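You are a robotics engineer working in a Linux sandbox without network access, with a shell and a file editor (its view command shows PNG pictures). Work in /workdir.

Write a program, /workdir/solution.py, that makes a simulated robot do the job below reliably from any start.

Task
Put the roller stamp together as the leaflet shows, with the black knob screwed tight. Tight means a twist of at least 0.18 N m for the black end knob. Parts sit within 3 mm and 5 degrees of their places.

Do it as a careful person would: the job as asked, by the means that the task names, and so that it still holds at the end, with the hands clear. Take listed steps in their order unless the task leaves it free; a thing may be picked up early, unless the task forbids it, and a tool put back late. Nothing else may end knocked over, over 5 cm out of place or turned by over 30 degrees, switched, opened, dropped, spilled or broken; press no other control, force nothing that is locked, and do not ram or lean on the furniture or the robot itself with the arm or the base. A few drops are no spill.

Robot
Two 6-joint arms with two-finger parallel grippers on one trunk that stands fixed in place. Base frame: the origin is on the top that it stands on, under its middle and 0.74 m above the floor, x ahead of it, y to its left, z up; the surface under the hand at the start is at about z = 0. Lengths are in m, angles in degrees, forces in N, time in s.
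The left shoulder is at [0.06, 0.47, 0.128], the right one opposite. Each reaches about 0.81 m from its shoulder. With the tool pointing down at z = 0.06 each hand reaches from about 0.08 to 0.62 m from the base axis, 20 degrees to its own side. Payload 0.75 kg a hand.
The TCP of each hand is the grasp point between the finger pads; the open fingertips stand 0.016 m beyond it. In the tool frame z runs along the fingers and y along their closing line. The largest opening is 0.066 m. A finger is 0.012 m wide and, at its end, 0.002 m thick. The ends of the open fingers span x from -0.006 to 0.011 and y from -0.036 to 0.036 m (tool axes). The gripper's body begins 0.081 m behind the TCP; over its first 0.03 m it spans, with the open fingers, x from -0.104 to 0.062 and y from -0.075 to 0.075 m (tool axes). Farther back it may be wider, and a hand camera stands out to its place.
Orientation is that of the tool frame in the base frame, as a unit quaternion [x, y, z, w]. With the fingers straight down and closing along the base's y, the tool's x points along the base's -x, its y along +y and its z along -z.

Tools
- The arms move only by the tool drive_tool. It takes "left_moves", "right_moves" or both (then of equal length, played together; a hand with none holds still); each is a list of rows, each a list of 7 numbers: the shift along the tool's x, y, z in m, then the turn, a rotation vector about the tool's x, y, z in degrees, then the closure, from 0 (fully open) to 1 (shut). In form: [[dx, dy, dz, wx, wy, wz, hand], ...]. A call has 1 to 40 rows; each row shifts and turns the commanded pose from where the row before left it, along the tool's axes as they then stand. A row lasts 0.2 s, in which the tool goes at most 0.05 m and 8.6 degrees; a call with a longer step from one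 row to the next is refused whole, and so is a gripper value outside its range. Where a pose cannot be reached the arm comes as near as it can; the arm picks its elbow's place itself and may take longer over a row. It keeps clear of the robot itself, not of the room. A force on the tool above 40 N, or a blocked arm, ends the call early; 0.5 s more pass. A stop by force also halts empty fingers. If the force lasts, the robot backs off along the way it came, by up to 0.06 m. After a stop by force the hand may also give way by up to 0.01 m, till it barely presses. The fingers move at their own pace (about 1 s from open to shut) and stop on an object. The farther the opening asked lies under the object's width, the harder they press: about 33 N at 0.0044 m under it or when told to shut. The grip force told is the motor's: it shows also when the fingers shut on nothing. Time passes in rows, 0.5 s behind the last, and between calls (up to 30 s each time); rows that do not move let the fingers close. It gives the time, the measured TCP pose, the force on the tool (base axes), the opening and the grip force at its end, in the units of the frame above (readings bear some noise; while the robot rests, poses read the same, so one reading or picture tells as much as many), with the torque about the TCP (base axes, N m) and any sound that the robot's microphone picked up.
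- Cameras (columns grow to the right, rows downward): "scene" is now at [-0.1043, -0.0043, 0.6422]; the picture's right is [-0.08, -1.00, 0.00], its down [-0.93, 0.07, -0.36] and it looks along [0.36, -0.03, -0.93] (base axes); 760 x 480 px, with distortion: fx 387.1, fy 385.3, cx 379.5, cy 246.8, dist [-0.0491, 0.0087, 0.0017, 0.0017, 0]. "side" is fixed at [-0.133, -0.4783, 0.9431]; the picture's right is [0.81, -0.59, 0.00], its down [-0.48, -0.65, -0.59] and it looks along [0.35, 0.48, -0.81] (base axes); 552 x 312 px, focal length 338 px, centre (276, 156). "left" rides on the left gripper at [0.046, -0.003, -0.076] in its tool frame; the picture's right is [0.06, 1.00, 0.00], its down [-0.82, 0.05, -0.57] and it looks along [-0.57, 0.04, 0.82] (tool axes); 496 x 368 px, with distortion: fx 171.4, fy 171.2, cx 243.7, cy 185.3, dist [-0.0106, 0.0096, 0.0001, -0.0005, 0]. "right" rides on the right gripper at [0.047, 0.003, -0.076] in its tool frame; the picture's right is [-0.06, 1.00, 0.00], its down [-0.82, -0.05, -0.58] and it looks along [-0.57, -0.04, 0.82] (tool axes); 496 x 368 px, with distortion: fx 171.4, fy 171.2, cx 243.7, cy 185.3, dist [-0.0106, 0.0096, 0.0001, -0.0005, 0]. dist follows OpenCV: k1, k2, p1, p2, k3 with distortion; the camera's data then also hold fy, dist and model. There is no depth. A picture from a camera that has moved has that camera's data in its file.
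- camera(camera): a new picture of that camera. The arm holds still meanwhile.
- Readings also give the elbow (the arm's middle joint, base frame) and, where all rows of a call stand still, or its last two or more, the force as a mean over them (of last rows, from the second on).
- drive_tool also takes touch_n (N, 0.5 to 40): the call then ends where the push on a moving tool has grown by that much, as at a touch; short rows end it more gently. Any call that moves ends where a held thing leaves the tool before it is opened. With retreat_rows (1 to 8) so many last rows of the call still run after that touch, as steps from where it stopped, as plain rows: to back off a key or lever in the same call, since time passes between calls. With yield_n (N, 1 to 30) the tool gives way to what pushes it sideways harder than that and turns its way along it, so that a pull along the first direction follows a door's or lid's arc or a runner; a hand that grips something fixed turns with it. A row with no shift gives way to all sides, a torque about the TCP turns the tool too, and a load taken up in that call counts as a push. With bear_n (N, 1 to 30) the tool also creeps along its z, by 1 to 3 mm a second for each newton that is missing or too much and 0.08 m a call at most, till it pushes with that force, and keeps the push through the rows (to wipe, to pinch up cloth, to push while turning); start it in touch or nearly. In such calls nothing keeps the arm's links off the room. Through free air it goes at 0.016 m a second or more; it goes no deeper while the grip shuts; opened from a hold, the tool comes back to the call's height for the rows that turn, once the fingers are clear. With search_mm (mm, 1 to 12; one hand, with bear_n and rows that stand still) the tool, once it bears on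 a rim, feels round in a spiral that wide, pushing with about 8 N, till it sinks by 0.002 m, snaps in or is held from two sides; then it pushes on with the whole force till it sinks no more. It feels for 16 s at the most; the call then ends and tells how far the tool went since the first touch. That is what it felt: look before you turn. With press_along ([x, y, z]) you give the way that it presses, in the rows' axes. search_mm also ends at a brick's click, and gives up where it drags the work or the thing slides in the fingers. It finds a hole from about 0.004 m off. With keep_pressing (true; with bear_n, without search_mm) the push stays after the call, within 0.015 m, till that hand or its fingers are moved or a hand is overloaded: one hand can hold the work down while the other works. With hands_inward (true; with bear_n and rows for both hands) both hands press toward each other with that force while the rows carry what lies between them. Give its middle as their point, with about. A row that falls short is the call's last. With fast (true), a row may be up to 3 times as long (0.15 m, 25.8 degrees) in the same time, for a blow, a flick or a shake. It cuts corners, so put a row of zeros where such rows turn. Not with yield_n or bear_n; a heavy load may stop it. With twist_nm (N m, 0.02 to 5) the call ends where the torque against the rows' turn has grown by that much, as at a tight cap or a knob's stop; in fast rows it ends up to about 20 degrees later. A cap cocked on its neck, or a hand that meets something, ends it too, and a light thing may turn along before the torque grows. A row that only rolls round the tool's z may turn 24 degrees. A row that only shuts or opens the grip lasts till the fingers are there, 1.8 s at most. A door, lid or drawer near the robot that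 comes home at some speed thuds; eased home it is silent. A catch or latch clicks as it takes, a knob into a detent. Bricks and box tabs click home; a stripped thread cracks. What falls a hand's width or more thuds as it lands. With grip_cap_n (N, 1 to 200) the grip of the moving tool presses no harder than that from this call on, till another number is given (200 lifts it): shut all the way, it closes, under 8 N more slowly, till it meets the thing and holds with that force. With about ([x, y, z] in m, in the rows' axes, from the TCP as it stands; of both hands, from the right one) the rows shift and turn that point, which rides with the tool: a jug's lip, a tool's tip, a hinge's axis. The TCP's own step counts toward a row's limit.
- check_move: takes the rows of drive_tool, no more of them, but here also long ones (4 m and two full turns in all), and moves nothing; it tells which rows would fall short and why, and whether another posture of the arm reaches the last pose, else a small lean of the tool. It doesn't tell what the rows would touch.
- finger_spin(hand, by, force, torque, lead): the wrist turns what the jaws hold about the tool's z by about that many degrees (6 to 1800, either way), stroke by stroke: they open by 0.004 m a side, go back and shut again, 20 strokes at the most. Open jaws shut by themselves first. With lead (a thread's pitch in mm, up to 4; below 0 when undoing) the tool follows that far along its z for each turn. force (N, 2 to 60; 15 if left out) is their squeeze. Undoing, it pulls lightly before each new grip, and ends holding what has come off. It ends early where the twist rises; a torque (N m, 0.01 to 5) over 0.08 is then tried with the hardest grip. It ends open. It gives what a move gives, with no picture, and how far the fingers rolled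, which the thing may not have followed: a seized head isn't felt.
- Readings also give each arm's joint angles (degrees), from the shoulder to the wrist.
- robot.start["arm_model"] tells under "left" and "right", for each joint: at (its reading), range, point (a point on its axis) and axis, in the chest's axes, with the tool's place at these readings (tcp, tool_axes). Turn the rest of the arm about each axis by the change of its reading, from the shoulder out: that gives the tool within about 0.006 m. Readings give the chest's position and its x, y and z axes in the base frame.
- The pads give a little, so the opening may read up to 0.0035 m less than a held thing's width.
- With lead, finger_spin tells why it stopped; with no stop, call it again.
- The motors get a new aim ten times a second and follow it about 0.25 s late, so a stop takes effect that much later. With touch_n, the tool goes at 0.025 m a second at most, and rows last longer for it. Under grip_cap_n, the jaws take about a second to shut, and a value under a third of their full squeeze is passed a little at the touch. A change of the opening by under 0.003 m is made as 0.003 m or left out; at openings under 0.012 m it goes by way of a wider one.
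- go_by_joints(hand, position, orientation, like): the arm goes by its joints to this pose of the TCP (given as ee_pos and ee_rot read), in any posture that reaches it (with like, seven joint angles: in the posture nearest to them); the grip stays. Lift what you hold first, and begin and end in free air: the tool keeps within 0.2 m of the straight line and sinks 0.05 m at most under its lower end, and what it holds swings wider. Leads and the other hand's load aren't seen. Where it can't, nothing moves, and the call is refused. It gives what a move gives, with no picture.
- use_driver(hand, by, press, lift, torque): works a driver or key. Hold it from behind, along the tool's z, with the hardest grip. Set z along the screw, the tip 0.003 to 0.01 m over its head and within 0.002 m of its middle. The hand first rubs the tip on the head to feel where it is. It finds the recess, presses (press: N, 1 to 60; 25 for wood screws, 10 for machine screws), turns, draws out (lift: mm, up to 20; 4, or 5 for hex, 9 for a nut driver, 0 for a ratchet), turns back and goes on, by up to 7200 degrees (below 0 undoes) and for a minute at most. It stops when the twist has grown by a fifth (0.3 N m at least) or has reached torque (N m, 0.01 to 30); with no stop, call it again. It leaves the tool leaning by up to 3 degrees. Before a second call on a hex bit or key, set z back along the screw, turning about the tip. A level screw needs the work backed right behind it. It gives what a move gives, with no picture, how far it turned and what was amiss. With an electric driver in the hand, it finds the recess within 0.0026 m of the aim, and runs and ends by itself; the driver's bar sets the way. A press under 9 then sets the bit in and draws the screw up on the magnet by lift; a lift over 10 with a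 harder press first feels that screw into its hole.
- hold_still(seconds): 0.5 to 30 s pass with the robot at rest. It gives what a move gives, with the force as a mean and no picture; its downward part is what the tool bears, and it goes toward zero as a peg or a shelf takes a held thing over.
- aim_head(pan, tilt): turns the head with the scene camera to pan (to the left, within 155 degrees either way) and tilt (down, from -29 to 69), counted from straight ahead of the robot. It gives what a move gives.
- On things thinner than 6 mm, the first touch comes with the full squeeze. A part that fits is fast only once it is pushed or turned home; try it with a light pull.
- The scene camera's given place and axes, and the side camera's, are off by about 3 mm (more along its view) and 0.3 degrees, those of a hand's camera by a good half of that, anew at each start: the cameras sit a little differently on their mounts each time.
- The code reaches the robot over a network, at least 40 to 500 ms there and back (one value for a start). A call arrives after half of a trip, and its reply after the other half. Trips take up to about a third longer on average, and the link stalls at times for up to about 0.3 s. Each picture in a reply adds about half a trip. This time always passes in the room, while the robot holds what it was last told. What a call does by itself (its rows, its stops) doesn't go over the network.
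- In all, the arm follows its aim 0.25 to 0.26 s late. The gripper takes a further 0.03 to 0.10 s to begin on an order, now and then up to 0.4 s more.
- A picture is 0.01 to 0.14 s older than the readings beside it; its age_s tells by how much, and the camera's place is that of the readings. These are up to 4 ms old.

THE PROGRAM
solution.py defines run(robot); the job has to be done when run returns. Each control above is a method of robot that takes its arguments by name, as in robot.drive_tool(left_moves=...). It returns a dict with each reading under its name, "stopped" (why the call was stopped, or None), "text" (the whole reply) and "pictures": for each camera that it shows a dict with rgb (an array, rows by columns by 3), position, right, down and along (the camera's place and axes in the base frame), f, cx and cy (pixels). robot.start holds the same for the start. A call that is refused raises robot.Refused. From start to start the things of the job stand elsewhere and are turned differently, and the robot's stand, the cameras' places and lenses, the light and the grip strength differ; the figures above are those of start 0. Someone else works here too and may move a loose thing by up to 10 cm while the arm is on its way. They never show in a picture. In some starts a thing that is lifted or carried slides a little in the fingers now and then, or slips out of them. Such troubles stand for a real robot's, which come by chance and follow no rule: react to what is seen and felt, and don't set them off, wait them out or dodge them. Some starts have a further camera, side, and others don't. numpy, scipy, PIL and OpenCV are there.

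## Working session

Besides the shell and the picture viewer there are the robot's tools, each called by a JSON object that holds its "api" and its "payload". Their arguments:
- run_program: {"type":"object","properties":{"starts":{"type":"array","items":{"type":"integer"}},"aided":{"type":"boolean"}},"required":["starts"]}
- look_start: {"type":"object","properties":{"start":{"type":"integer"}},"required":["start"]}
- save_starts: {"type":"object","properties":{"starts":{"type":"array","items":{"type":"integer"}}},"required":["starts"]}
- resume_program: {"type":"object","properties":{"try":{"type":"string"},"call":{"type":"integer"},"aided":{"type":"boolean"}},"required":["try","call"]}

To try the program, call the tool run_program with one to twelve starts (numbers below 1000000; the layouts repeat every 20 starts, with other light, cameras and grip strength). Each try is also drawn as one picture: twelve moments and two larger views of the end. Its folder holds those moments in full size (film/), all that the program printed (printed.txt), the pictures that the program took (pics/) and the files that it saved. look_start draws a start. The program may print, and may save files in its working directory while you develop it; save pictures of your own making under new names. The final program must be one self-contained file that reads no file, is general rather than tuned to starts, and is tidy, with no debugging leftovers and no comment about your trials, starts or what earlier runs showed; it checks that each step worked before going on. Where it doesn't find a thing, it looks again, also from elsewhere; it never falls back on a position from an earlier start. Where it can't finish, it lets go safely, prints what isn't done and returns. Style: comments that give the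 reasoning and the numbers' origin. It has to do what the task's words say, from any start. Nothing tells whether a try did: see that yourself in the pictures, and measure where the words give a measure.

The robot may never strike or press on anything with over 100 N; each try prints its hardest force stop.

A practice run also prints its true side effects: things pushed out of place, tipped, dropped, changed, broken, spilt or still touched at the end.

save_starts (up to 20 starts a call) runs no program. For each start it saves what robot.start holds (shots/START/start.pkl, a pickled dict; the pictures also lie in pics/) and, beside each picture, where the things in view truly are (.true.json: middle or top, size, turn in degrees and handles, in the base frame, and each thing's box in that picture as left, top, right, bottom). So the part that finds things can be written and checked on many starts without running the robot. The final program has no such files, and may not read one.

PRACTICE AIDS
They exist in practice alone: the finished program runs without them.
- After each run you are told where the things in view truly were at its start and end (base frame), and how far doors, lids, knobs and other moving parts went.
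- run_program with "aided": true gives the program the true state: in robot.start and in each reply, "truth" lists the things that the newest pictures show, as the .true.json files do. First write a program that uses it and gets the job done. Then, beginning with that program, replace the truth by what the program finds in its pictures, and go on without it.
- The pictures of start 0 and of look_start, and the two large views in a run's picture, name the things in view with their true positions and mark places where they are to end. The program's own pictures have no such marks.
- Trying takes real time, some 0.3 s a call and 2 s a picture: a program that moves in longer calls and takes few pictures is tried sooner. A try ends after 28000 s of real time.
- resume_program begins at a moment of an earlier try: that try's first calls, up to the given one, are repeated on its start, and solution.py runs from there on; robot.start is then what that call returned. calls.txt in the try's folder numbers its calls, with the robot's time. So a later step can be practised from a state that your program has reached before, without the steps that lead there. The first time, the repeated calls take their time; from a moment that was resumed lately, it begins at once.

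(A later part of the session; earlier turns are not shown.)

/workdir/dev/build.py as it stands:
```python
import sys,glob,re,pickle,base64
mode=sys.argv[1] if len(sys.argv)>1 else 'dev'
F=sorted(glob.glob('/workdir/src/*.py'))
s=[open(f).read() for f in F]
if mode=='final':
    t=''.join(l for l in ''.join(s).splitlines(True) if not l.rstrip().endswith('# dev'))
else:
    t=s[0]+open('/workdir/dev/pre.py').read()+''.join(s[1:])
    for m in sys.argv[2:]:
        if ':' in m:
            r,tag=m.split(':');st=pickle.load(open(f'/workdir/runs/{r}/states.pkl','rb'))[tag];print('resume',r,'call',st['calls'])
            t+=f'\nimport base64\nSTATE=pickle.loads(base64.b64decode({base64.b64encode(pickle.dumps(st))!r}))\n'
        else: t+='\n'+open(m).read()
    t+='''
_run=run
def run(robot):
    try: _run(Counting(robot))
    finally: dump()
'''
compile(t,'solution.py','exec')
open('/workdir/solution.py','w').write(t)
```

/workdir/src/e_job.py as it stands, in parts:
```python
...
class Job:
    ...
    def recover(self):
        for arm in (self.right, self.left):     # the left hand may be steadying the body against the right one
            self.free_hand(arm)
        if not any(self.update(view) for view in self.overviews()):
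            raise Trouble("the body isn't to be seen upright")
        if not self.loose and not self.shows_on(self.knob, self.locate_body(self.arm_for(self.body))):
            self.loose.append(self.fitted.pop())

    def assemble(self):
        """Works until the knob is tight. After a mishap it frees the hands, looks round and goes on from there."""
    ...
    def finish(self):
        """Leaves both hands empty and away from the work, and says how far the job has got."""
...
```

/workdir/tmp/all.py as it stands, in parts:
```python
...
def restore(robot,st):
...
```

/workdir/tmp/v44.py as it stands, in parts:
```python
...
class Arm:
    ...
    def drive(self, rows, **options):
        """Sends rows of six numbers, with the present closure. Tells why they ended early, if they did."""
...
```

```bash
cd /workdir && sed -n 1400,1890p solution.py
```

```text
        """The roomiest place between the boards for the body, with that share of its turn still to do; or None.

        Both hands have to reach the axle from above, which they do only near the middle, and the left one
        the block from behind. With the body's heading above -90 degrees, its wrist would be straight for that.
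        """
        slack, yaw = 0.0 if away_from is None else 0.06, -100 * DEG
        swing = upright(self.body.waist, left_over * wrapped(heading(self.body.pose[:3, 0]) - yaw)) @ shift(-self.body.waist)
        axles = np.array([(x, y, 0) for x in np.arange(0.19 - slack / 3, 0.211 + slack, 0.02)
                          for y in np.arange(-0.06 - slack, 0.021 + slack, 0.01)])
        places = [upright(axle, yaw) @ swing for axle in axles]
        points = spread_out(places, np.vstack([BLOCK.corners, STACK.corners])[::4])
        beside = [each for each in self.obstacles(self.left, [self.body]) if each[0] is not TABLE]
        costs = crowding(clearances(points, beside), 12 * MM) + 10 * norm(axles - [0.205, -0.025, 0], axis=1)
        if away_from is not None:
            costs += 5 * crowding(clearances(points, [(away_from.solids[0], away_from.pose)]), 25 * MM)
        return None if np.isinf(costs.min()) else places[np.argmin(costs)]

    def plans_for_body(self, away_from):
        """Arms and places for moving the body: with all of its turn if a grip suits both ends, else with half or none."""
        nearer = self.arm_for(self.body)
        self.park(nearer)
        for left_over in (0, 0.5, 1):
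            place = self.place_for_body(left_over, away_from)
            if place is None and not left_over:
                return
            for arm in () if place is None else (nearer, self.other(nearer)):
                with contextlib.suppress(Blocked):
                    self.plan_grip(arm, self.body, place)
                    yield arm, place, left_over

    def bring_body(self, away_from=None):
        """Stands the body in the clear between the boards, with its block to the left; or just well away from a part."""
        # After every two mishaps the next plan gets its turn.
        plans = list(itertools.islice(self.plans_for_body(away_from), self.setbacks // 2 % 3 + 1))
        if not plans:
            return self.clear_way(self.body)
        arm, place, left_over = plans[-1]
        self.pick(arm, self.body, [self.locate_body(arm)], place)
        self.set_down(arm, place)
        self.workplace = place if away_from is None and not left_over else None
        self.locate_body(arm)

    # ------------------------------------------------------------ putting parts on

    def measure_body(self, view, spread, swing):
        """Refits the body, expected within that spread and swing of yaw, standing flat. Tells whether it showed."""
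        view = copy.deepcopy(view)
        for part in self.fitted:
            for solid in part.solids:
                view.paint(view.covered, apply(self.body.pose @ part.seat, solid.corners), 1)
        flat = upright(self.body.pose[:3, 3] * [1, 1, 0], heading(self.body.pose[:3, 0]))
        # A wide search can catch on a parallel edge, so it starts from several places.
        wide = spread > 3 * MM
        fit = max((Fit([view], self.body, flat, [spread, spread, MM, 0.2 * DEG, 0.2 * DEG, swing],
                       (12, 8, 5, 3, 2, 1.5) if wide else (5, 3, 2, 1.5), flat @ shift(way * spread))
                   for way in ([0 * X, X, -X, Y, -Y] if wide else [0 * X])), key=lambda fit: fit.score)
        if fit.score > SURE:
            self.body.pose = fit.pose
        return fit.score > SURE

    def shows_body(self, view):
        """Measures the body, which may be a centimetre from where it was thought to be."""
        return self.measure_body(view, 8 * MM, 4 * DEG) and self.measure_body(view, 3 * MM, 2 * DEG)

    def locate_body(self, arm):
        """Measures the body in a picture from across it, where the fingers hide least. Returns that."""
        for attempt in range(3):
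            if attempt:
                any(self.update(view) for view in self.overviews())
            sides = heading(self.body.pose[:3, 1]) + np.add.outer([0, 180], [0, 15, -15, 30, -30]).ravel() * DEG
            view = self.look_at(arm, apply(self.body.pose, [-0.055, 0, BLOCK.top]), 0.15, sides=sides)
            if self.shows_body(view):
                return view
        raise Trouble("the body isn't to be found")

    def over_seat(self, arm, side, bottom, aside=(0, 0)):
        """The tool's pose that holds its load level over the seat, with the underside at that height."""
        part, tool = arm.load, pointing_down(side)
        tool = turn_onto(tool @ arm.grip[:3, 2], Z) @ tool
        if not part.is_round:
            tool = turn(Z * -wrapped(2 * heading(tool @ arm.grip[:3, 0])) / 2) @ tool
        middle = np.r_[part.seat[:2, 3] + aside, bottom + part.half_height]
        return self.body.pose @ pose(tool, middle - tool @ arm.grip[:3, 3])

    def underside(self, arm, x=0.0):
        """The height of the load's underside over that point of the body's centre line."""
        held = inv(self.body.pose) @ arm.pose @ arm.grip
        return ((held[:3, 3] - X * x) @ held[:3, 2] - arm.load.half_height) / held[2, 2]

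    def choose_side(self, arm):
        """The camera's heading for putting the load on: the fingers have to come down on either side of the block."""
        part = arm.load
        sides = np.add.outer([0, 180], [0, 12, -12, 24, -24] if part.is_round else [0]).ravel() * DEG
        # Fingertips that stand out under the part land first; it drops the last millimetres then.
        tools = [self.over_seat(arm, side, part.seat[2, 3] - part.half_height + 4 * MM) for side in sides]
        costs = crowding(clearances(spread_out(tools, hand_points(part.width + 8 * MM)), self.obstacles(arm)), 4 * MM)
        return sides[self.choose(arm, tools, costs + 0.5 * np.abs(np.sin(sides)) + 0.2 * np.cos(sides))]

    def take_aim(self, arm, side):
        """Measures the body with the hand already turned as for putting on, so that its errors are much the same.

        The camera sees the whole block when its middle is 33 mm ahead of the fingers and 40 mm beside the load.
        If the arm doesn't reach that far, less will do: a finger then hides the block's one end.
        """
        for attempt in range(3):
            if attempt:
                any(self.update(view) for view in self.overviews())
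            tool = self.over_seat(arm, side, STUD.top + 10 * MM)
            ahead, beside, _ = (tool[:3, :3] * [[1], [1], [0]]).T
            middle = apply(self.body.pose, BLOCK.middle) * [1, 1, 0] + Z * tool[2, 3]
            leads = np.repeat([33, 18, 3, -12, -27], 2) * MM
            tools = [pose(tool[:3, :3], middle - lead * ahead + (-1) ** i * 40 * MM * beside)
                     for i, lead in enumerate(leads)]
            costs = crowding(clearances(spread_out(tools, self.bulk(arm)), self.obstacles(arm)), 20 * MM) - leads / (15 * MM)
            try:
                self.travel(arm, tools[self.choose(arm, tools, costs)], 4 * MM)
            except Blocked:
                return self.locate_body(arm)
            view = self.look(arm)
            if self.shows_body(view):
                return view
        raise Trouble("the body isn't to be found")

    def slip_over(self, arm, side, gate, x=0.0, depth=2.5 * MM):
        """Gets the load's hole over the end of a shaft at that height. Tells whether it went on by that depth.

        Each move lands about as far off as the hole has play, so the hand pecks, in a widening spiral. 7 mm past
        a blocked end press with some 10 N, which neither drags the body nor turns the part much in the fingers.
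        """
        for attempt in range(8):
            aside = 0.45 * MM * np.sqrt(attempt) * np.array([np.cos(2.4 * attempt + 2.3), np.sin(2.4 * attempt + 2.3)])
            arm.go(self.over_seat(arm, side, gate + 3.5 * MM, aside), 1.5 * MM, 5 * MM)
            view = self.look(arm)
            # Only the rings leave enough of the block in sight to check on it from here.
            if arm.load not in (self.plate, self.knob) and not self.measure_body(view, 0.7 * MM, 0.3 * DEG):
                return False
            arm.go(self.over_seat(arm, side, gate + 3 * MM, aside), 0.6 * MM, 5 * MM)
            arm.move(self.over_seat(arm, side, gate - 7 * MM, aside), 2 * MM, free=False)
            if self.underside(arm, x) < gate - depth:
                # It may have given way in the fingers instead.
                self.look(arm)
                if self.underside(arm, x) < gate - depth:
                    return True
            arm.move(self.over_seat(arm, side, gate + 3 * MM), 3 * MM, free=False)
        return False

    def lift_clear(self, arm):
        arm.move(shift(Z * (STUD.top + 12 * MM - self.underside(arm))) @ arm.pose, 5 * MM, free=False)

    def sight_stud(self, arm, side):
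        """Corrects the body's place by a picture from over the stud.

        The side plate hides the block's front, and the block's rear alone leaves the stud unsure by some 3 mm.
        """
        tool, stud = self.over_seat(arm, side, STUD.top + 10 * MM), apply(self.body.pose, STUD.middle + Z * 2.5 * MM)
        way = (stud - (tool @ arm.mount)[:3, 3]) * [1, 1, 0]
        tools = [shift(share * way) @ tool for share in (1, 0.8, 0.6)]
        with contextlib.suppress(Blocked):
            self.travel(arm, tools[self.choose(arm, tools, np.arange(3.0))], 3 * MM)
            found = find_stud(self.look(arm), stud)
            if found is not None:
                self.body.pose = shift(found - stud) @ self.body.pose

    def feel_plate(self, arm, side):
        """Sets the knob on the side plate, beside the stud. Returns how much too high the arm reads it there."""
        face, x = self.knob.seat[2, 3] - self.knob.half_height, -25 * MM
        for height in (STUD.top + 6 * MM, face + 7 * MM):
            arm.go(self.over_seat(arm, side, height, (x, 0)), 1.5 * MM, 8 * MM)
        arm.move(self.over_seat(arm, side, face - 6 * MM, (x, 0)), 2 * MM, free=False)
        self.measure_grip(arm)
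        return self.underside(arm, x) - face

    def start_knob(self, arm, side):
        """Gets the knob onto the stud. Tells whether it went on.

        The thread lets it in by 4 mm only, and the arm's height can be off by half of that, so it's felt first.
        """
        self.screwed = 0.0
        self.sight_stud(arm, side)
        error = np.clip(self.feel_plate(arm, side), -3 * MM, 3 * MM)
        self.lift_clear(arm)
        if self.slip_over(arm, side, STUD.top + error, depth=2 * MM):
            return True
        # The thread holds on to a knob that has gone in unnoticed: the stamp then hangs from it, and lands 6 mm sooner.
        return self.feel_plate(arm, side) > error + 4 * MM

    def lower(self, arm):
        """Takes the load over the shafts' ends, the highest first. Returns the camera's heading."""
        part = arm.load
        for _ in range(3):
            if slant_of(arm.grip) > 25 * DEG:
                break
            side = self.choose_side(arm)
            self.take_aim(arm, side)
            self.travel(arm, self.over_seat(arm, side, STUD.top + 10 * MM), 3 * MM)
            if part is self.knob:
                went_on = self.start_knob(arm, side)
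            else:
                went_on = all(self.slip_over(arm, side, *gate) for gate in part.gates)
            if went_on:
                return side
            self.lift_clear(arm)
        raise Trouble(f"the {part.name} doesn't go on")

    def put_on(self, arm):
        """Takes a ring or the plate down to its seat. The knob stays where its thread takes hold."""
        part = arm.load
        side = self.lower(arm)
        floor = part.seat[2, 3] - part.half_height
        # In stages, so that a jam meets no more than some 20 N.
        while part is not self.knob and self.underside(arm) > floor + 2 * MM:
            before = self.underside(arm)
            arm.move(self.over_seat(arm, side, max(before - 13 * MM, floor - 0.5 * MM)), 4 * MM, free=False)
            if self.underside(arm) > before - MM:
                if before > floor + 6 * MM:
                    raise Trouble(f"the {part.name} jams")
                break
        self.let_go(arm, STUD.top - floor + 10 * MM)

    def measure_seated(self, part, view):
        """Measures a part on or up to a centimetre over its seat. Tells whether it showed there."""
        seat = self.body.pose @ part.seat
        spread = [2 * MM, 2 * MM, 4 * MM] + [3 * DEG] * 3
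        fit = max((Fit([view], part, seat, spread, start=shift(Z * lift) @ seat) for lift in (0, 6 * MM)),
                  key=lambda fit: fit.score)
        if fit.score > 0.8 * SURE:
            part.pose = fit.pose
        return fit.score > 0.8 * SURE

    def shows_on(self, part, view):
        return self.measure_seated(part, view) and self.is_on(part)

    def check_on(self, arm, part):
        """Makes sure that the hand's camera shows the part as fitted, from where it is or else from across the body."""
        self.fitted.append(part)        # so that the body is measured by what the part leaves in sight
        try:
            view = arm.look()
            if not (self.measure_body(view, 2 * MM, DEG) and self.shows_on(part, view)
                    or self.shows_on(part, self.locate_body(arm))):
                raise Trouble(f"the {part.name} isn't in its place")
        finally:
            self.fitted.pop()

    # ------------------------------------------------------------ screwing the knob down

    def steady_body(self, arm):
        """Grips the block's rear end, leaning back out of the other hand's way. The stamp would turn with the knob."""
        grip = pose(pointing_down(0, 45 * DEG), [-95 * MM, 0, 42 * MM]) @ shift([-PAD, 0, -TIP])
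        arm.set_fingers(self.body.width + 20 * MM)
        self.travel(arm, self.body.pose @ grip @ shift(Z * -40 * MM), 3 * MM)
        if not self.shows_body(arm.look()):
            raise Trouble("the body is no longer where it was")
        for back in (15 * MM, 0.0):
            arm.go(self.body.pose @ grip @ shift(Z * -back), MM, 8 * MM)
            self.measure_body(arm.look(), 2 * MM, DEG)
        arm.go(self.body.pose @ grip, MM, 8 * MM)
        arm.set_fingers(0)
        if not self.holds(arm, self.body):
            raise Trouble("the fingers missed the block")

    def choose_stroke(self, arm):
        """The camera's heading at the start of a stroke, such that the hand has room and the wrist range for all of it."""
        tools = [self.over_knob(side) for side in CIRCLE]
        sweep = np.vstack([hand_points(arm.width) @ turn(Z * angle).T for angle in np.linspace(0, STROKE, 7)])
        costs = crowding(clearances(spread_out(tools, sweep), self.obstacles(arm, [self.body])), 20 * MM)
        for i, joints in enumerate(map(arm.solve, tools)):
            if joints is None or joints[5] + STROKE > arm.limits[1, 5] - 8 * DEG:
                costs[i] = np.inf
        return CIRCLE[self.choose(arm, tools, costs, 0.02)]

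    def over_knob(self, side, ahead=0.0):
        """The tool's pose with the knob that far along its x, and the fingertips 2 mm past the knob's rim."""
        return pose(pointing_down(side), self.knob.pose[:3, 3] + Z * (TIP - 4.2 * MM)) @ shift(X * -ahead)

    def measure_knob(self, arm):
        """Refits the knob on the stud. The strokes make the stamp creep, now and then by several millimetres."""
        view = arm.look()
        fits = [Fit([view], self.knob, self.knob.pose, [1.5 * MM, 1.5 * MM, MM] + [DEG] * 3, (5, 3, 2, 1.5))]
        fits += [Fit([view], self.knob, self.knob.pose, [6 * MM, 6 * MM, MM] + [DEG] * 3, (16, 12, 8, 5, 3, 2, 1.5),
                     shift(way * 8 * MM) @ self.knob.pose) for way in (0 * X, X, -X, Y, -Y)]
        fit = max(fits, key=lambda fit: fit.score)
        if fit.score < 0.8 * SURE:
            raise Trouble("the knob isn't on the stud")
        self.knob.pose = upright(fit.pose[:3, 3])

    def grip_knob(self, arm):
        arm.set_fingers(0)
        if not self.holds(arm, self.knob):
            raise Trouble("the fingers missed the knob")

    def stroke(self, arm, side):
        """Turns the knob by one stroke of the wrist. Tells whether it ran onto its seat.

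        A long stroke needs the knob on the wrist's axis, which is near the pads' edge, where a twist can
        squeeze it out. So the end of the thread's 6 mm is done in short strokes, in the middle of the pads.
        """
        angle, ahead = (STROKE, 0.0) if self.screwed < 5.5 * MM else (STROKE / 3, PAD)
        self.measure_knob(arm)
        if not arm.is_at(self.over_knob(side, ahead), 1.3 * MM):
            arm.go(self.over_knob(side, ahead), 1.2 * MM)
        self.grip_knob(arm)
        start, held = arm.joints[5], apply(inv(arm.pose), self.knob.pose[:3, 3]) * [1, 0, 1]
        stopped = arm.roll(angle, twist_nm=0.15)
        if not self.holds(arm, self.knob):
            raise Trouble("the knob has slipped out of the fingers")
        advance = PITCH * (arm.joints[5] - start) / (2 * np.pi)
        self.screwed += advance
        self.knob.pose[:3, 3] = *apply(arm.pose, held)[:2], self.knob.pose[2, 3] - advance
        arm.set_fingers(self.knob.width + 10 * MM)
        arm.roll(start - arm.joints[5])
        return bool(stopped)

    def draw_tight(self, arm, side):
        """Turns the knob on in small steps, and returns the twist that it took last.

        The wrist's own friction, some 0.1 N m, is read first with open fingers and taken off. Single readings
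        scatter by 0.025 N m, so three in a row are averaged. The aim is 1.45 times the twist asked for, and
        comes down to 1.2 times if the pads slip over the knob's ribs before that.
        """
        def twist():
            arm.roll(2 * DEG)
            return -np.dot(arm.reply[arm.side + "_torque"], arm.pose[:3, 2])

        self.measure_knob(arm)
        arm.go(self.over_knob(side, PAD), MM)
        friction = np.mean([twist() for _ in range(7)][1:])
        self.grip_knob(arm)
        twists = [0.0, 0.0]
        for aim in np.interp(np.arange(25), [12, 24], [1.45, 1.2]) * TIGHT:
            twists.append(twist() - friction)
            if min(np.mean(twists[-3:]), twists[-1]) > aim:
                break
        arm.set_fingers(self.knob.width + 10 * MM)
        return min(np.mean(twists[-3:]), twists[-1])

    def tighten(self):
        arm, holder = self.right, self.left
        self.steady_body(holder)
        self.knob.pose = upright(np.r_[self.body.pose[:2, 3], self.knob.pose[2, 3]])
        arm.set_fingers(self.knob.width + 10 * MM)
        side = self.choose_stroke(arm)
        # The body was last measured by the other arm, which may see it several millimetres elsewhere.
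        self.travel(arm, shift(Z * 20 * MM) @ self.over_knob(side), 3 * MM)
        self.measure_knob(arm)
        arm.go(shift(Z * 12 * MM) @ self.over_knob(side), MM, 5 * MM)
        # The thread takes some 21 strokes.
        twist = 0.0
        for _ in range(36):
            if self.stroke(arm, side):
                twist = self.draw_tight(arm, side)
                if twist > 1.2 * TIGHT:
                    break
        self.let_go(arm)
        self.let_go(holder, 40 * MM)
        self.park(holder)
        if twist < 1.2 * TIGHT:
            raise Trouble("the knob doesn't get tight")
        # A thread that binds would feel tight, too, but leave a gap under the knob.
        views = [self.locate_body(arm)]
        for _ in range(2):
            if all(self.measure_seated(part, views[-1]) for part in (self.plate, self.knob)):
                if gap(self.plate.pose, self.knob.pose)[2] < gap(self.plate.seat, self.knob.seat)[2] + 3.5 * MM:
                    self.twist = twist
                    return
            views.append(self.look_at(arm, self.knob.pose[:3, 3], 0.12, views))
        raise Trouble("the knob isn't seen to bear on the side plate")

    # ------------------------------------------------------------ the order of things

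    def arm_for(self, part):
        """The arm on the part's side, with the other one parked. Wheels are laid out on the board without ribs."""
        if part.pose is None:
            arm = self.arms[self.ribs[0] ^ part.name.endswith("wheel")]
        else:
            arm = self.left if apply(part.pose, part.waist)[1] > 0 else self.right
        self.park(self.other(arm))
        return arm

    def clear_way(self, thing):
        """Moves what most likely covers or crowds the thing: its nearest neighbour or, if it's unseen, the largest part."""
        others = [each for each in self.loose if each is not thing and each.pose is not None]
        if thing.pose is None:
            side = self.arm_for(thing).base[1]
            others = sorted((each for each in others if each.pose[1, 3] * side > 0), key=lambda each: -each.corners.max())
        else:
            points = apply(thing.pose, thing.corners)
            others = sorted(others + [self.body] * (thing is not self.body),
                            key=lambda each: clearances(points, [(solid, each.pose) for solid in each.solids]).min())
        other = next((each for each in others if each not in self.laid_aside), None)
        if other is None:
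            self.laid_aside = []
            raise Trouble(f"nothing seems to be in the way of the {thing.name}")
        self.laid_aside.append(other)
        if other is self.body:
            # The body has to come back, so the part is taken out of its corner meanwhile.
            self.bring_body(away_from=thing)
            other = thing
        arm = self.arm_for(other)
        self.pick(arm, other, self.locate(arm, other))
        self.lay_down(arm)

    def step(self):
        """Does the next thing that is due."""
        if not self.body_is_handy():
            return self.bring_body()
        if not self.loose:
            return self.tighten()
        part = self.loose[0]
        arm = self.arm_for(part)
        try:
            views = self.locate(arm, part)
        except Blocked as trouble:
            print(f"Looking for something in the way: {trouble}.")
            return self.clear_way(part)
        # A part that slipped over the axle may have found its seat by itself.
        if not self.is_on(part):
            self.pick(arm, part, views)
            # What could only be had aslant is laid flat, to be picked up afresh.
            if slant_of(arm.grip) > 17 * DEG:
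                return self.lay_down(arm)
            self.put_on(arm)
            self.check_on(arm, part)
        self.fitted.append(self.loose.pop(0))
        self.laid_aside, self.setbacks = [], 0

    def is_threaded(self, arm):
        """Whether the load is on the stud or the axle already, so that it can't be carried off sideways."""
        arm.load.pose = arm.pose @ arm.grip
        return self.is_over_seat(arm.load, 4 * MM) and self.underside(arm) < STUD.top - 2 * MM

    def free_hand(self, arm):
        """Leaves the hand empty and open, without dropping what it still holds."""
        arm.drive([np.zeros(6)] * 2)
        if arm.load is self.body and arm.width > 3 * MM:
            held = arm.pose @ arm.grip
            self.set_down(arm, upright(held[:3, 3] * [1, 1, 0], heading(held[:3, 0])))
        elif arm.load is not None and arm.width > 3 * MM and not self.is_threaded(arm):
            self.lay_down(arm)
        elif arm.closure == 1 or arm.pose[2, 3] < TRAVEL_HEIGHT - 15 * MM:
            self.let_go(arm)

    def recover(self):
        for arm in (self.right, self.left):     # the left hand may be steadying the body against the right one
            self.free_hand(arm)
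        if not any(self.update(view) for view in self.overviews()):
            raise Trouble("the body isn't to be seen upright")
        if not self.loose and not self.shows_on(self.knob, self.locate_body(self.arm_for(self.body))):
            self.loose.append(self.fitted.pop())

    def assemble(self):
        """Works until the knob is tight. After a mishap it frees the hands, looks round and goes on from there."""
        mishaps, upset = 0, False
        for _ in range(50):
            try:
                if upset:
                    self.recover()
                    upset = False
                self.step()
            except (Trouble, self.robot.Refused) as trouble:
                print(f"Mishap: {trouble}.")
                mishaps, self.setbacks, upset = mishaps + 1, self.setbacks + 1, True
            if self.twist or mishaps > 12:
                return

    def finish(self):
        """Leaves both hands empty and away from the work, and says how far the job has got."""
        for action in (self.free_hand, self.park):
            for arm in (self.right, self.left):
                try:
                    action(arm)
                except (Trouble, self.robot.Refused) as trouble:
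                    print(f"While clearing the {arm.side} hand: {trouble}.")
        if self.loose:
            print("Not done: still to go on, in this order: " + ", ".join(part.name for part in self.loose) + ".")
        elif not self.twist:
            print("Not done: the knob is on, but not known to be tight.")
        else:
            print(f"Done: the stamp is together, and the knob took {self.twist:.2f} N m.")


def run(robot):
    job = Job(robot)
    try:
        job.survey()
        for arm in job.arms:
            job.calibrate(arm)
        job.assemble()
    except (Trouble, robot.Refused) as trouble:
        print(f"Can't begin: {trouble}.")
    job.finish()
```

```bash
cd /workdir && cp solution.py tmp/final_051.py && cat dev/go.py && python dev/build.py dev dev/go.py && ls runs | tail -12
```

```text
KEEP=True
_whole=run
def run(robot):
    if 'STATE' not in globals(): return _whole(robot)
    job=restore(robot,STATE)
    for arm in job.arms:
        if arm.load is not None:
            try:
                part=arm.load
                if slant_of(arm.grip)>17*DEG: job.lay_down(arm)
                else: job.put_on(arm);job.check_on(arm,part);job.fitted.append(job.loose.pop(0))
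            except Trouble as t: print('Mishap',t);job.recover()
    job.assemble();job.finish()
046_start7040
046_start7056
046_start7057
046_start7089
050_start301
050_start4000
050_start4063
050_start4168
050_start5073
050_start7022
050_start7040
050_start7057
```

{"api": "run_program", "payload": {"starts": [4063,4021,5178]}}

```text
start 4063: the program ran to its end; ended at 891 s after 637 calls; force stops 0; side effects: none; picture: runs/051_start4063/film.png
truly, at the start (base frame, m): roller stamp body middle [0.163, -0.046, 0.036], turned -125.0 degrees; teal dot wheel middle [0.24, 0.143, 0.015], turned -173.0 degrees; white spacer middle [0.21, -0.21, 0.013], turned -147.0 degrees; yellow star wheel middle [0.165, 0.263, 0.015], turned 140.0 degrees; white spacer middle [0.268, -0.371, 0.013], turned -11.0 degrees; pink heart wheel middle [0.139, 0.178, 0.015], turned 113.0 degrees; side plate middle [0.116, -0.27, 0.01], turned -51.0 degrees; black end knob middle [0.214, -0.309, 0.017], turned 75.0 degrees; spacer board middle [0.214, -0.286, 0.009], turned -86.0 degrees; bearing board middle [0.45, 0.36, 0.689], turned -90.0 degrees; wheel board middle [0.224, 0.194, 0.005], turned -88.0 degrees; brass bearing block middle [0.375, 0.28, 0.696], turned -93.0 degrees
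truly, at the end (base frame, m): roller stamp body middle [0.221, 0.017, 0.036], turned -99.0 degrees; teal dot wheel middle [0.214, -0.031, 0.01], turned 11.0 degrees; white spacer middle [0.213, -0.031, 0.02], turned -158.0 degrees; yellow star wheel middle [0.213, -0.031, 0.03], turned -131.0 degrees; white spacer middle [0.214, -0.031, 0.04], turned 72.0 degrees; pink heart wheel middle [0.213, -0.031, 0.05], turned -103.0 degrees; side plate middle [0.217, -0.003, 0.059], turned -99.0 degrees; black end knob middle [0.213, -0.031, 0.07], turned 12.0 degrees; spacer board middle [0.214, -0.286, 0.009], turned -86.0 degrees; wheel board middle [0.224, 0.194, 0.005], turned -88.0 degrees
Mishap: the right hand was stopped: stopped in row 1 (right hand): the held thing left the tool; the commanded pose is now the measured one.
Done: the stamp is together, and the knob took 0.31 N m.

start 4021: the program ran to its end; ended at 949 s after 644 calls; force stops 0; side effects: none; picture: runs/051_start4021/film.png
truly, at the start (base frame, m): roller stamp body middle [0.187, 0.054, 0.036], turned -142.0 degrees; teal dot wheel middle [0.203, 0.326, 0.014], turned -66.0 degrees; white spacer middle [0.274, -0.16, 0.01], turned 66.0 degrees; yellow star wheel middle [0.337, 0.296, 0.015], turned 105.0 degrees; white spacer middle [0.297, -0.254, 0.013], turned -113.0 degrees; pink heart wheel middle [0.217, 0.189, 0.015], turned -140.0 degrees; side plate middle [0.201, -0.217, 0.012], turned 59.0 degrees; black end knob middle [0.181, -0.332, 0.017], turned -66.0 degrees; roller stamp leaflet middle [0.519, -0.103, 0.133], turned -90.0 degrees; spacer board middle [0.254, -0.256, 0.009], turned -94.0 degrees; wheel board middle [0.262, 0.225, 0.005],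 turned -95.0 degrees
truly, at the end (base frame, m): roller stamp body middle [0.211, 0.013, 0.036], turned -99.0 degrees; teal dot wheel middle [0.204, -0.035, 0.01], turned -98.0 degrees; white spacer middle [0.204, -0.035, 0.02], turned -87.0 degrees; yellow star wheel middle [0.204, -0.035, 0.03], turned -157.0 degrees; white spacer middle [0.204, -0.035, 0.04], turned 20.0 degrees; pink heart wheel middle [0.204, -0.035, 0.05], turned -13.0 degrees; side plate middle [0.209, -0.006, 0.059], turned -99.0 degrees; black end knob middle [0.204, -0.035, 0.07], turned 173.0 degrees; spacer board middle [0.254, -0.256, 0.009], turned -94.0 degrees; wheel board middle [0.262, 0.224, 0.005], turned -96.0 degrees; roller stamp leaflet middle [0.519, -0.103, 0.133], turned -90.0 degrees
Mishap: the right hand was stopped: stopped in row 9 (right hand): the held thing left the tool; the commanded pose is now the measured one.
Done: the stamp is together, and the knob took 0.30 N m.

start 5178: the program ran to its end; ended at 952 s after 644 calls; force stops 0; side effects: none; picture: runs/051_start5178/film.png
truly, at the start (base frame, m): roller stamp body middle [0.246, -0.038, 0.036], turned -99.0 degrees; teal dot wheel middle [0.239, 0.334, 0.015], turned 41.0 degrees; white spacer middle [0.212, -0.248, 0.013], turned -176.0 degrees; yellow star wheel middle [0.372, 0.316, 0.012], turned 45.0 degrees; white spacer middle [0.364, -0.326, 0.004], turned 7.0 degrees; pink heart wheel middle [0.33, 0.213, 0.015], turned -130.0 degrees; side plate middle [0.284, -0.194, 0.01], turned 49.0 degrees; black end knob middle [0.201, -0.299, 0.017], turned -102.0 degrees; spacer board middle [0.237, -0.286, 0.009], turned -100.0 degrees; wheel board middle [0.261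, 0.26, 0.005], turned -99.0 degrees; bearing board middle [0.5, 0.41, 0.689], turned -90.0 degrees
truly, at the end (base frame, m): roller stamp body middle [0.217, 0.02, 0.036], turned -99.0 degrees; teal dot wheel middle [0.209, -0.027, 0.01], turned 118.0 degrees; white spacer middle [0.209, -0.027, 0.02], turned -154.0 degrees; yellow star wheel middle [0.21, -0.027, 0.03], turned 114.0 degrees; white spacer middle [0.209, -0.027, 0.04], turned 60.0 degrees; pink heart wheel middle [0.209, -0.027, 0.05], turned -37.0 degrees; side plate middle [0.214, 0.0, 0.059], turned -99.0 degrees; black end knob middle [0.209, -0.027, 0.07], turned 38.0 degrees; spacer board middle [0.237, -0.286, 0.009], turned -100.0 degrees; wheel board middle [0.26, 0.267, 0.005], turned -99.0 degrees
Done: the stamp is together, and the knob took 0.27 N m.
```

```bash
cd /workdir && head -60 runs/051_start4063/say.txt
```

```text
   find body 0.93 (array([132.73, -80.54]), np.float64(-126.0))
   find teal wheel [(0.94, [239.0, 148.0])]
   find first spacer [(1.64, [206.0, -206.0]), (1.3, [264.0, -365.0])]
   find yellow wheel [(0.96, [162.0, 266.0])]
   find second spacer [(1.64, [206.0, -206.0]), (1.3, [264.0, -365.0])]
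   find pink wheel [(0.94, [137.0, 182.0])]
   find side plate [(0.92, [113.0, -265.0])]
   find knob [(0.82, [215.0, -308.0]), (0.42, [134.0, 265.0])]
fingers 0.8 [-0.39 -0.03 -0.64  0.08  0.03  0.04]
fingers 0.76 [ 1.61  0.4  -0.21 -0.1   0.04  0.03]
#### mark step 0 call 44 time 95.0
   grip: cost 0.07 tilt 0 open 0.0494 in hand 0
   body plan right 0 1
  [0] body body score 0.55 n 104 at [131.91 -81.04   0.05] tilt 0.0 | moved [-0.43  0.26  0.05  0.03  0.02  0.28] | [0.55 0.33 0.75 0.19 0.19 0.33]
  [1] body body score 0.55 n 105 at [131.88 -81.04   0.07] tilt 0.0 | moved [-0.03  0.01  0.01  0.   -0.   -0.02] | [0.54 0.32 0.75 0.19 0.19 0.32]
   grip: cost 0.07 tilt 0 open 0.0494 in hand 0
  [2] approach body score 0.57 n 256 at [132.67 -81.07  -0.31] tilt 0.3 | moved [ 0.8  -0.03 -0.38  0.21  0.06  0.27]
  [3] approach body score 0.57 n 411 at [132.63 -81.11  -0.76] tilt 0.4 | moved [-0.04 -0.05 -0.45  0.14 -0.02 -0.11]
  [4] approach body score 0.56 n 453 at [132.48 -80.98  -0.84] tilt 0.4 | moved [-0.15  0.14 -0.08  0.04 -0.05 -0.05]
   closed: width 36.0 force 32.8
  [5] held  score 0.51 n 155 at [65.49  0.18 50.74] tilt 179.8 | moved [ 0.49  0.18  0.44  0.12 -0.2   0.12]
  [6] held  score 0.43 n 156 at [65.61  0.43 50.28] tilt 179.8 | moved [ 0.12  0.24 -0.46  0.02  0.15  0.13]
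  [7] body body score 0.51 n 98 at [210.49 -27.83   0.15] tilt 0.0 | moved [-0.56  0.47 -0.33  0.02  0.07 -0.02] | [0.61 0.31 0.75 0.19 0.19 0.38]
  [8] body body score 0.51 n 98 at [210.48 -27.82   0.16] tilt 0.0 | moved [-0.01  0.    0.    0.   -0.   -0.01] | [0.59 0.31 0.75 0.19 0.19 0.37]
#### mark step 1 call 66 time 120.7
   find teal wheel [(0.93, [237.0, 146.0])]
  [9] first teal wheel score 0.68 n 120 at [237.58 148.38  15.14] tilt 0.2
  [10] second teal wheel score 0.63 n 240 at [237.8  147.86  15.08] tilt 0.5
   grip: cost 0.76 tilt 0 open 0.058800000000000005 in hand 0
   grip: cost 0.76 tilt 0 open 0.058800000000000005 in hand 0
  [11] approach teal wheel score 0.61 n 360 at [238.01 147.75  15.26] tilt 0.8 | moved [ 0.21 -0.11  0.17 -0.12 -0.28 -0.  ]
  [12] approach teal wheel score 0.57 n 360 at [237.88 147.91  15.3 ] tilt 0.8 | moved [-0.14  0.16  0.04  0.3   0.01  0.  ]
  [13] approach teal wheel score 0.56 n 360 at [237.6  147.84  15.64] tilt 0.6 | moved [-0.27 -0.07  0.34 -0.25  0.19 -0.  ]
   closed: width 42.2 force 32.5
  [14] held  score 0.44 n 120 at [ 3.22  0.02 11.91] tilt 179.7 | moved [ 0.22  0.02  0.41 -0.2  -0.25 -0.  ]
#### mark put teal wheel 2 call 89 time 153.2
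  [15] held  score 0.47 n 120 at [ 3.08 -0.   12.37] tilt 179.6 | moved [-0.14 -0.02  0.45 -0.12  0.02 -0.  ]
  [16] body body score 0.52 n 80 at [212.42 -27.94   0.28] tilt 0.0 | moved [ 1.94 -0.12  0.12  0.01 -0.03  1.05] | [0.49 0.28 0.62 0.19 0.19 0.28]
  [17] body body score 0.52 n 80 at [212.45 -27.94   0.29] tilt 0.0 | moved [ 0.03 -0.    0.02 -0.   -0.    0.02] | [0.48 0.28 0.61 0.18 0.19 0.28]
  [18] held  score 0.46 n 120 at [ 3.06  0.03 12.57] tilt 179.0 | moved [-0.03  0.03  0.21  0.2  -0.76  0.  ]
  [19] body body score 0.57 n 46 at [212.02 -28.11  -0.49] tilt 0.0 | moved [-0.42 -0.16 -0.78 -0.02 -0.02  0.06] | [0.31 0.25 0.64 0.19 0.19 0.26]
   peck 0 gate 72.0 aside [-0.  0.] from [-0.2 -0.2 73.8  0.  -0.1] to [ 0.2  0.9 68.7 -0.2 -0.1] [0.0, -2.5, 3.3]
  [20] held  score 0.46 n 120 at [ 3.03  0.04 12.54] tilt 179.2 | moved [-0.03  0.01 -0.03  0.07  0.24  0.  ]
   seen [-0.5  1.2 68.7  0.1 -0. ] 68.70068771187647
  [21] held  score 0.48 n 120 at [ 3.    0.03 12.51] tilt 179.4 | moved [-0.03 -0.01 -0.03 -0.1   0.16 -0.  ]
  [22] body body score 0.53 n 45 at [212.13 -28.13  -0.35] tilt 0.0 | moved [ 0.11 -0.02  0.14 -0.01  0.03 -0.02] | [0.3  0.25 0.57 0.19 0.19 0.26]
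   peck 0 gate 57.0 aside [-0.  0.] from [-0.5 -0.4 58.8 -0.1  0.3] to [ 0.7 -0.4 53.2 -0.4 -0. ] [0.6, -3.0, 3.0]
  [23] held  score 0.49 n 120 at [ 2.98  0.04 12.61] tilt 179.3 | moved [-0.03  0.01  0.1   0.07 -0.08  0.  ]
   seen [-0.1  0.  52.7 -0.4  0. ] 52.735231614626876
   down [ 0.6  0.7 43.  -0.3 -0.2] [1.3, -1.0, 2.8]
   down [ 0.7  0.7 33.1 -0.3 -0.3] [1.3, -0.1, 3.5]
   down [ 0.5  0.6 22.9 -0.3 -0.3] [1.6, -1.4, 2.8]
   down [ 0.3  0.4 13.  -0.3 -0.3] [0.5, -1.5, 2.6]
   down [ 1.3  0.5  6.3 -0.4 -0.1] [-0.3, -1.4, 2.6]
   down [ 0.7  1.1  4.8 -0.2 -0.3] [0.3, 0.3, 2.4]
  [24] body body score 0.55 n 47 at [212.86 -28.71  -0.36] tilt 0.0 | moved [ 0.73 -0.59 -0.02  0.01  0.    0.18] | [0.63 0.29 0.71 0.2  0.2  0.64]
  [25] seated teal wheel score 0.44 n 120 at [213.42 -28.65   9.49] tilt 0.8 | moved [ 0.56  0.06 -0.14 -0.66 -0.36  0.  ]
#### mark step 3 call 127 time 194.8
   find first spacer [(1.7, [206.0, -205.0])]
  [26] first first spacer score 0.81 n 84 at [ 207.85 -205.97   12.36] tilt 1.2
```

View /workdir/runs/051_start4063/film.png

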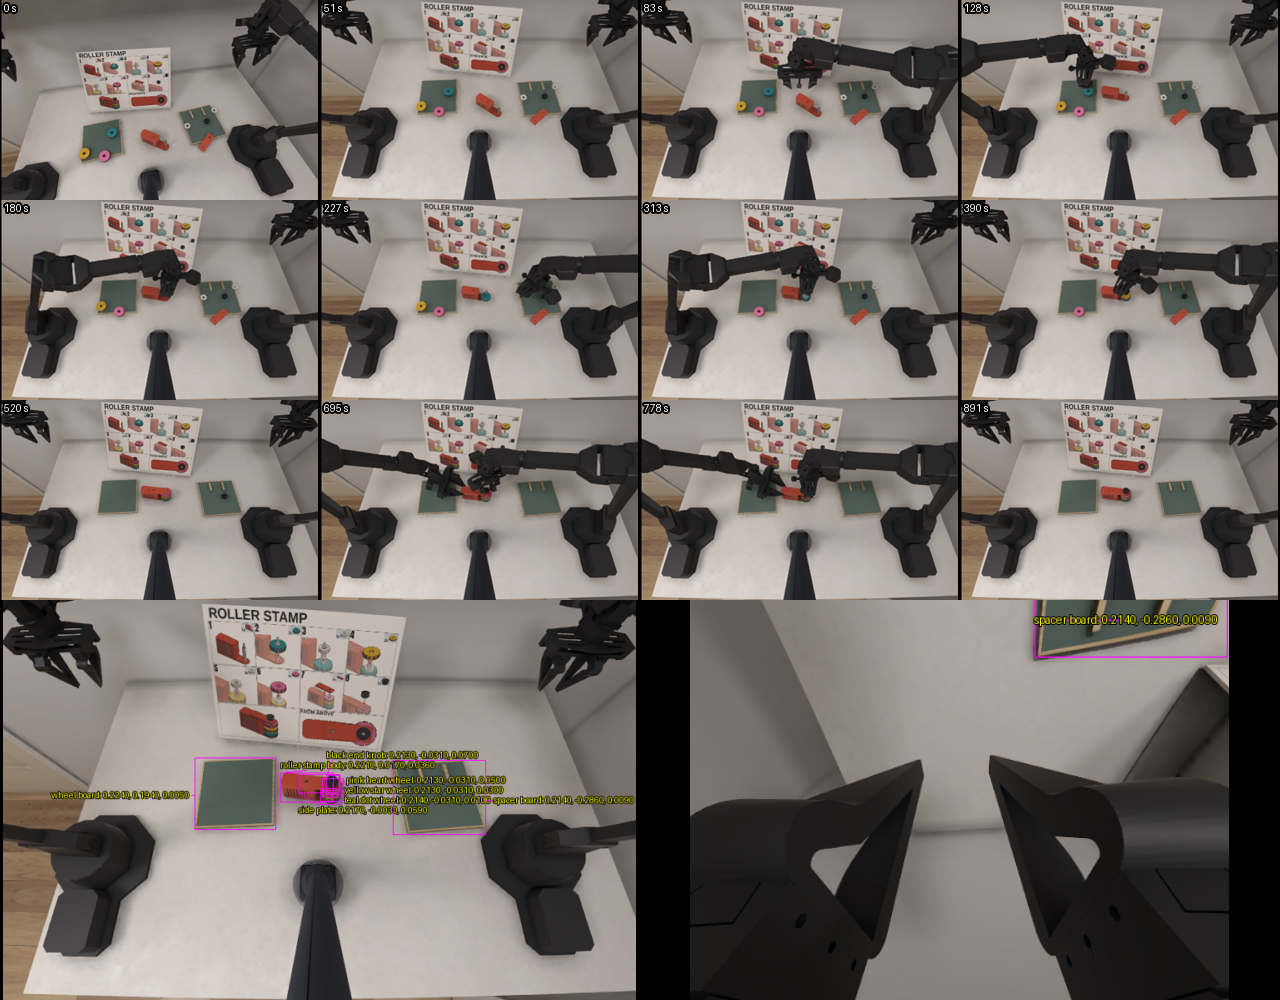

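```bash
cd /workdir && cat dev/build.py; ls dev; ls runs/050_start4063 | head -30; head -40 runs/050_start4063/say.txt; cat runs/050_start4063/printed.txt | head -30
```

```text
import sys,glob,re,pickle,base64
mode=sys.argv[1] if len(sys.argv)>1 else 'dev'
F=sorted(glob.glob('/workdir/src/*.py'))
s=[open(f).read() for f in F]
if mode=='final':
    t=''.join(l for l in ''.join(s).splitlines(True) if not l.rstrip().endswith('# dev'))
else:
    t=s[0]+open('/workdir/dev/pre.py').read()+''.join(s[1:])
    for m in sys.argv[2:]:
        if ':' in m:
            r,tag=m.split(':');st=pickle.load(open(f'/workdir/runs/{r}/states.pkl','rb'))[tag];print('resume',r,'call',st['calls'])
            t+=f'\nimport base64\nSTATE=pickle.loads(base64.b64decode({base64.b64encode(pickle.dumps(st))!r}))\n'
        else: t+='\n'+open(m).read()
    t+='''
_run=run
def run(robot):
    try: _run(Counting(robot))
    finally: dump()
'''
compile(t,'solution.py','exec')
open('/workdir/solution.py','w').write(t)
backl.py
bodycov.py
build.py
calstat.py
col.py
dbg.py
e1.py
e2.py
e3.py
e4.py
ed.py
ends.py
fing.py
fing2.py
fitbody.py
fitkin.py
fitplay.py
go.py
k1.py
k2.py
k3.py
k4.py
kf.py
kin.py
lag.py
lay.py
lg.py
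lib0.py
lib1.py
load.py
mont.py
mv.py
off.py
ov.py
pecks.py
pic.py
pre.py
r1.py
r10.py
r2.py
r3.py
r4.py
r5.py
r6.py
r7.py
r8.py
r9.py
replay.py
seq.py
short.py
sweep.py
t1.py
t10.py
t11.py
t12.py
t13.py
t2.py
t3.py
t4.py
t5.py
t6.py
t7.py
t8.py
t9.py
vis0.py
z1.py
z2.py
z3.py
z4.py
calls.txt
film
film.png
pics
printed.txt
solution.py
Mishap: the right hand finds no room near [ 0.08  -0.041  0.05 ].
Mishap: the right hand finds no room near [ 0.08  -0.041  0.051].
Mishap: the right hand finds no room near [ 0.08  -0.041  0.05 ].
Mishap: the right hand finds no room near [ 0.08  -0.041  0.05 ].
Mishap: the right hand finds no room near [ 0.08  -0.042  0.05 ].
Mishap: the right hand finds no room near [ 0.081 -0.042  0.05 ].
Mishap: the right hand finds no room near [ 0.08  -0.041  0.05 ].
Mishap: the right hand finds no room near [ 0.081 -0.042  0.05 ].
Mishap: the right hand finds no room near [ 0.08  -0.042  0.05 ].
Mishap: the right hand finds no room near [ 0.08  -0.042  0.05 ].
Mishap: the right hand finds no room near [ 0.08  -0.041  0.05 ].
Mishap: the right hand finds no room near [ 0.081 -0.042  0.051].
Mishap: the right hand finds no room near [ 0.08  -0.042  0.05 ].
Not done: still to go on, in this order: teal wheel, first spacer, yellow wheel, second spacer, pink wheel, side plate, knob.head: cannot open 'runs/050_start4063/say.txt' for reading: No such file or directory
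```

```bash
cd /workdir && cat dev/pre.py; sed -n 1,70p runs/050_start4063/calls.txt | cut -c1-150; ls runs/050_start4063/pics | head -40
```

```text
import pickle, time, os
LOG=[];DEBUG={'truth':{},'n':0,'ims':[],'rec':[]}
np.set_printoptions(precision=2, suppress=True, linewidth=200)
import builtins,io
_SAY=io.StringIO()
def say(*a,**k): builtins.print(*a,file=_SAY,**k)
def print(*a,**k):
    say(*a,**k);builtins.print(*a,**k)
def mmdeg(v): return np.asarray(v)/np.r_[[MM]*3,[DEG]*3]
def note_truth(reply):
    DEBUG['n']+=1
    T={}
    for t in reply.get('truth',[]) or []: T.setdefault(t['name'],[]).append(t)
    DEBUG['truth'].update(T)
def note_sound(reply):
    for l in (reply.get('text') or '').splitlines():
        if any(w in l.lower() for w in('sound','heard','crack','thud','click','microphone')): print('   SOUND',reply.get('time'),l[:200])
def overlay(view,shape,T,size=70,k=3,centre=None,text=None):
    P,a=shape.outline(apply(inv(T),view.eye)); px=view.pixels(apply(T,P))
    c=np.round((px.min(0)+px.max(0))/2 if centre is None else centre).astype(int)
    im=np.clip(view.rgb*200,0,255).astype(np.uint8)[:,:,::-1]
    M=np.array([[k,0,k*(size-c[0])],[0,k,k*(size-c[1])]],float)
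    im=cv2.warpAffine(im,M,(int(2*size*k),int(2*size*k)),flags=cv2.INTER_CUBIC)
    for p,s in zip(px,view.shows(px)|shape.in_hand):
        cv2.circle(im,tuple(np.clip(np.round((p*k+M[:,2])*16),-1e6,1e6).astype(int).tolist()),12,(255,60,0) if s else (0,0,255),-1,cv2.LINE_AA,4)
    if text: cv2.putText(im,text,(3,14),0,0.42,(255,0,255),1)
    return im
def show(tag,view,shape,fit,before=None,extra=None):
    name=getattr(shape,'name','');i=len(DEBUG['ims']);T=fit.pose
    o=f'  [{i}] {tag} {name} score {fit.score:.2f} n {fit.count} at {T[:3,3]/MM} tilt {angle_between(T[:3,2],Z)/DEG:.1f}'
    key=[k for k in DEBUG['truth'] if name and k.endswith(name.split()[-1]) and (not name.endswith('wheel') or k.startswith(name[:4]))]
    if key:
        def c(t): return np.array(t['centre']) if name!='body' else np.r_[t['centre'][:2],0]+0.047*turn(Z*t['yaw']*DEG)@X
        t=min(DEBUG['truth'][key[0]],key=lambda t:norm(T[:3,3]-c(t)))
        o+=f" | err {(T[:3,3]-c(t))/MM} true tilt {t.get('tilt',0)}"
        if name in('body','side plate'): o+=f" yaw err {wrapped(2*(heading(T[:3,0])-t['yaw']*DEG))/2/DEG:.1f}"
    if before is not None: o+=f' | moved {mmdeg(gap(before,T))}'
    if extra is not None: o+=f' | {np.round(extra,2)}'
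    say(o)
    big=name=='body' or name=='side plate' or np.ptp(view.pixels(apply(T,shape.outline(apply(inv(T),view.eye))[0])),axis=0).max()>100
    DEBUG['ims'].append(overlay(view,shape,T,*((120,1.25) if big else (60,2.5)),text=f'{i} {tag} {name} {fit.score:.2f}'))
    if KEEP:
        d=dict(view.__dict__);d['rgb']=cv2.imencode('.jpg',np.clip(view.rgb*160+0.5,0,255).astype(np.uint8),[1,98,cv2.IMWRITE_JPEG_SAMPLING_FACTOR,cv2.IMWRITE_JPEG_SAMPLING_FACTOR_444])[1];d['covered']=cv2.imencode('.png',view.covered)[1];DEBUG['rec'].append((i,tag,name,d,T,before))
KEEP=False
def dump():
    open('say.txt','w').write(_SAY.getvalue())
    ims=DEBUG['ims']
    for p in range(0,len(ims),24):
        part=ims[p:p+24];M=np.zeros((300*((len(part)+5)//6),1800,3),np.uint8)
        for k,im in enumerate(part): M[k//6*300:k//6*300+300,k%6*300:k%6*300+300]=im
        cv2.imwrite(f'fits{p//24}.jpg',M,[1,90])
    pickle.dump((LOG,DEBUG['rec']),open('log.pkl','wb'))
    if 'job' in DEBUG: mark(DEBUG['job'],'end')
    pickle.dump(STATES,open('states.pkl','wb'))
STATES={};CALLS=[0]
class Counting:
    def __init__(s,r): s._r=r
    def __getattr__(s,k):
        v=getattr(s._r,k)
        if k in('start','Refused'): return v
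        def f(**a):
            CALLS[0]+=1;return v(**a)
        return f
def things(job): return [job.body]+job.fitted+job.loose
def mark(job,tag):
    DEBUG['job']=job
    st=dict(calls=CALLS[0],arms=[{k:(v.name if k=='load' and v else v) for k,v in a.__dict__.items() if k not in('robot','reply')} for a in job.arms],
            poses={t.name:t.pose for t in things(job)},loose=[t.name for t in job.loose],fitted=[t.name for t in job.fitted],
            rest={k:getattr(job,k) for k in('boards','ribs','leaflet','twist','workplace','screwed')},held=[t.name for t in things(job) if t.was_held],aside=[t.name for t in job.laid_aside])
    STATES[tag]=copy.deepcopy(st);say('#### mark',tag,'call',CALLS[0],'time',max(a.reply['time'] for a in job.arms))
def restore(robot,st):
    init=Arm.__init__
    Arm.__init__=lambda s,r,side: s.__dict__.update(robot=r,reply={'time':0})
    job=Job(robot);Arm.__init__=init
    T={t.name:t for t in things(job)}
    for a,d in zip(job.arms,st['arms']):
        a.__dict__.update(d);a.load=T.get(a.load)
    for n,p in st['poses'].items(): T[n].pose=p
    job.loose=[T[n] for n in st['loose']];job.fitted=[T[n] for n in st['fitted']]
    for n in st.get('held',[]): T[n].was_held=True
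    job.laid_aside=[T[n] for n in st.get('aside',[])]
    job.__dict__.update(st['rest']);CALLS[0]=st['calls'];DEBUG['job']=job
    return job
1 1.5 s drive_tool
2 2.9 s drive_tool
3 4.2 s aim_head
4 4.3 s camera
5 9.3 s drive_tool
6 9.4 s camera
7 12.3 s drive_tool
8 12.4 s camera
9 15.3 s drive_tool
10 15.4 s camera
11 22.5 s drive_tool
12 22.6 s camera
13 26.5 s drive_tool
14 26.6 s camera
15 30.9 s drive_tool
16 31.0 s camera
17 32.4 s drive_tool
18 35.3 s drive_tool
19 35.4 s camera
20 40.1 s drive_tool
21 40.2 s camera
22 44.8 s drive_tool
23 44.9 s camera
24 52.0 s drive_tool
25 54.5 s drive_tool
26 54.6 s camera
27 57.6 s drive_tool
28 57.8 s camera
29 60.5 s drive_tool
30 60.6 s camera
31 67.6 s drive_tool
32 67.7 s camera
33 71.5 s drive_tool
34 71.6 s camera
35 76.3 s drive_tool
36 76.5 s camera
37 77.7 s drive_tool
38 80.9 s drive_tool
39 81.1 s camera
40 85.2 s drive_tool
41 85.3 s camera
42 89.7 s drive_tool
43 89.8 s camera
44 96.7 s drive_tool
45 100.6 s drive_tool
46 101.5 s drive_tool
47 101.6 s camera
48 105.6 s drive_tool
49 106.8 s aim_head
50 106.9 s camera
51 112.3 s drive_tool
52 113.2 s drive_tool
53 113.3 s camera
54 114.5 s drive_tool
55 115.5 s drive_tool
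56 119.7 s drive_tool
57 120.8 s aim_head
58 120.9 s camera
59 126.6 s drive_tool
60 126.7 s camera
61 127.9 s drive_tool
62 128.9 s drive_tool
63 133.1 s drive_tool
64 134.2 s aim_head
65 134.3 s camera
66 140.1 s drive_tool
67 140.9 s drive_tool
68 141.0 s camera
69 142.3 s drive_tool
70 143.3 s drive_tool
000_left.json
000_left.png
000_right.json
000_right.png
000_scene.json
000_scene.png
000_side.json
000_side.png
004_scene.json
004_scene.png
006_left.json
006_left.png
009_left.json
009_left.png
012_left.json
012_left.png
015_left.json
015_left.png
017_left.json
017_left.png
020_left.json
020_left.png
023_left.json
023_left.png
026_left.json
026_left.png
028_left.json
028_left.png
032_right.json
032_right.png
035_right.json
035_right.png
037_right.json
037_right.png
040_right.json
040_right.png
042_right.json
042_right.png
045_right.json
045_right.png
```

```bash
cd /workdir && cat > dev/r11.py <<'EOF'
KEEP=True
def run(robot):
    job=restore(robot,STATE)
    for arm in job.arms:
        arm.drive([np.zeros(6)]*2)
    job.recover()
    job.assemble();job.finish()
EOF
python dev/build.py dev "051_start4063:step 0" dev/r11.py
```

```text
resume 051_start4063 call 44
```

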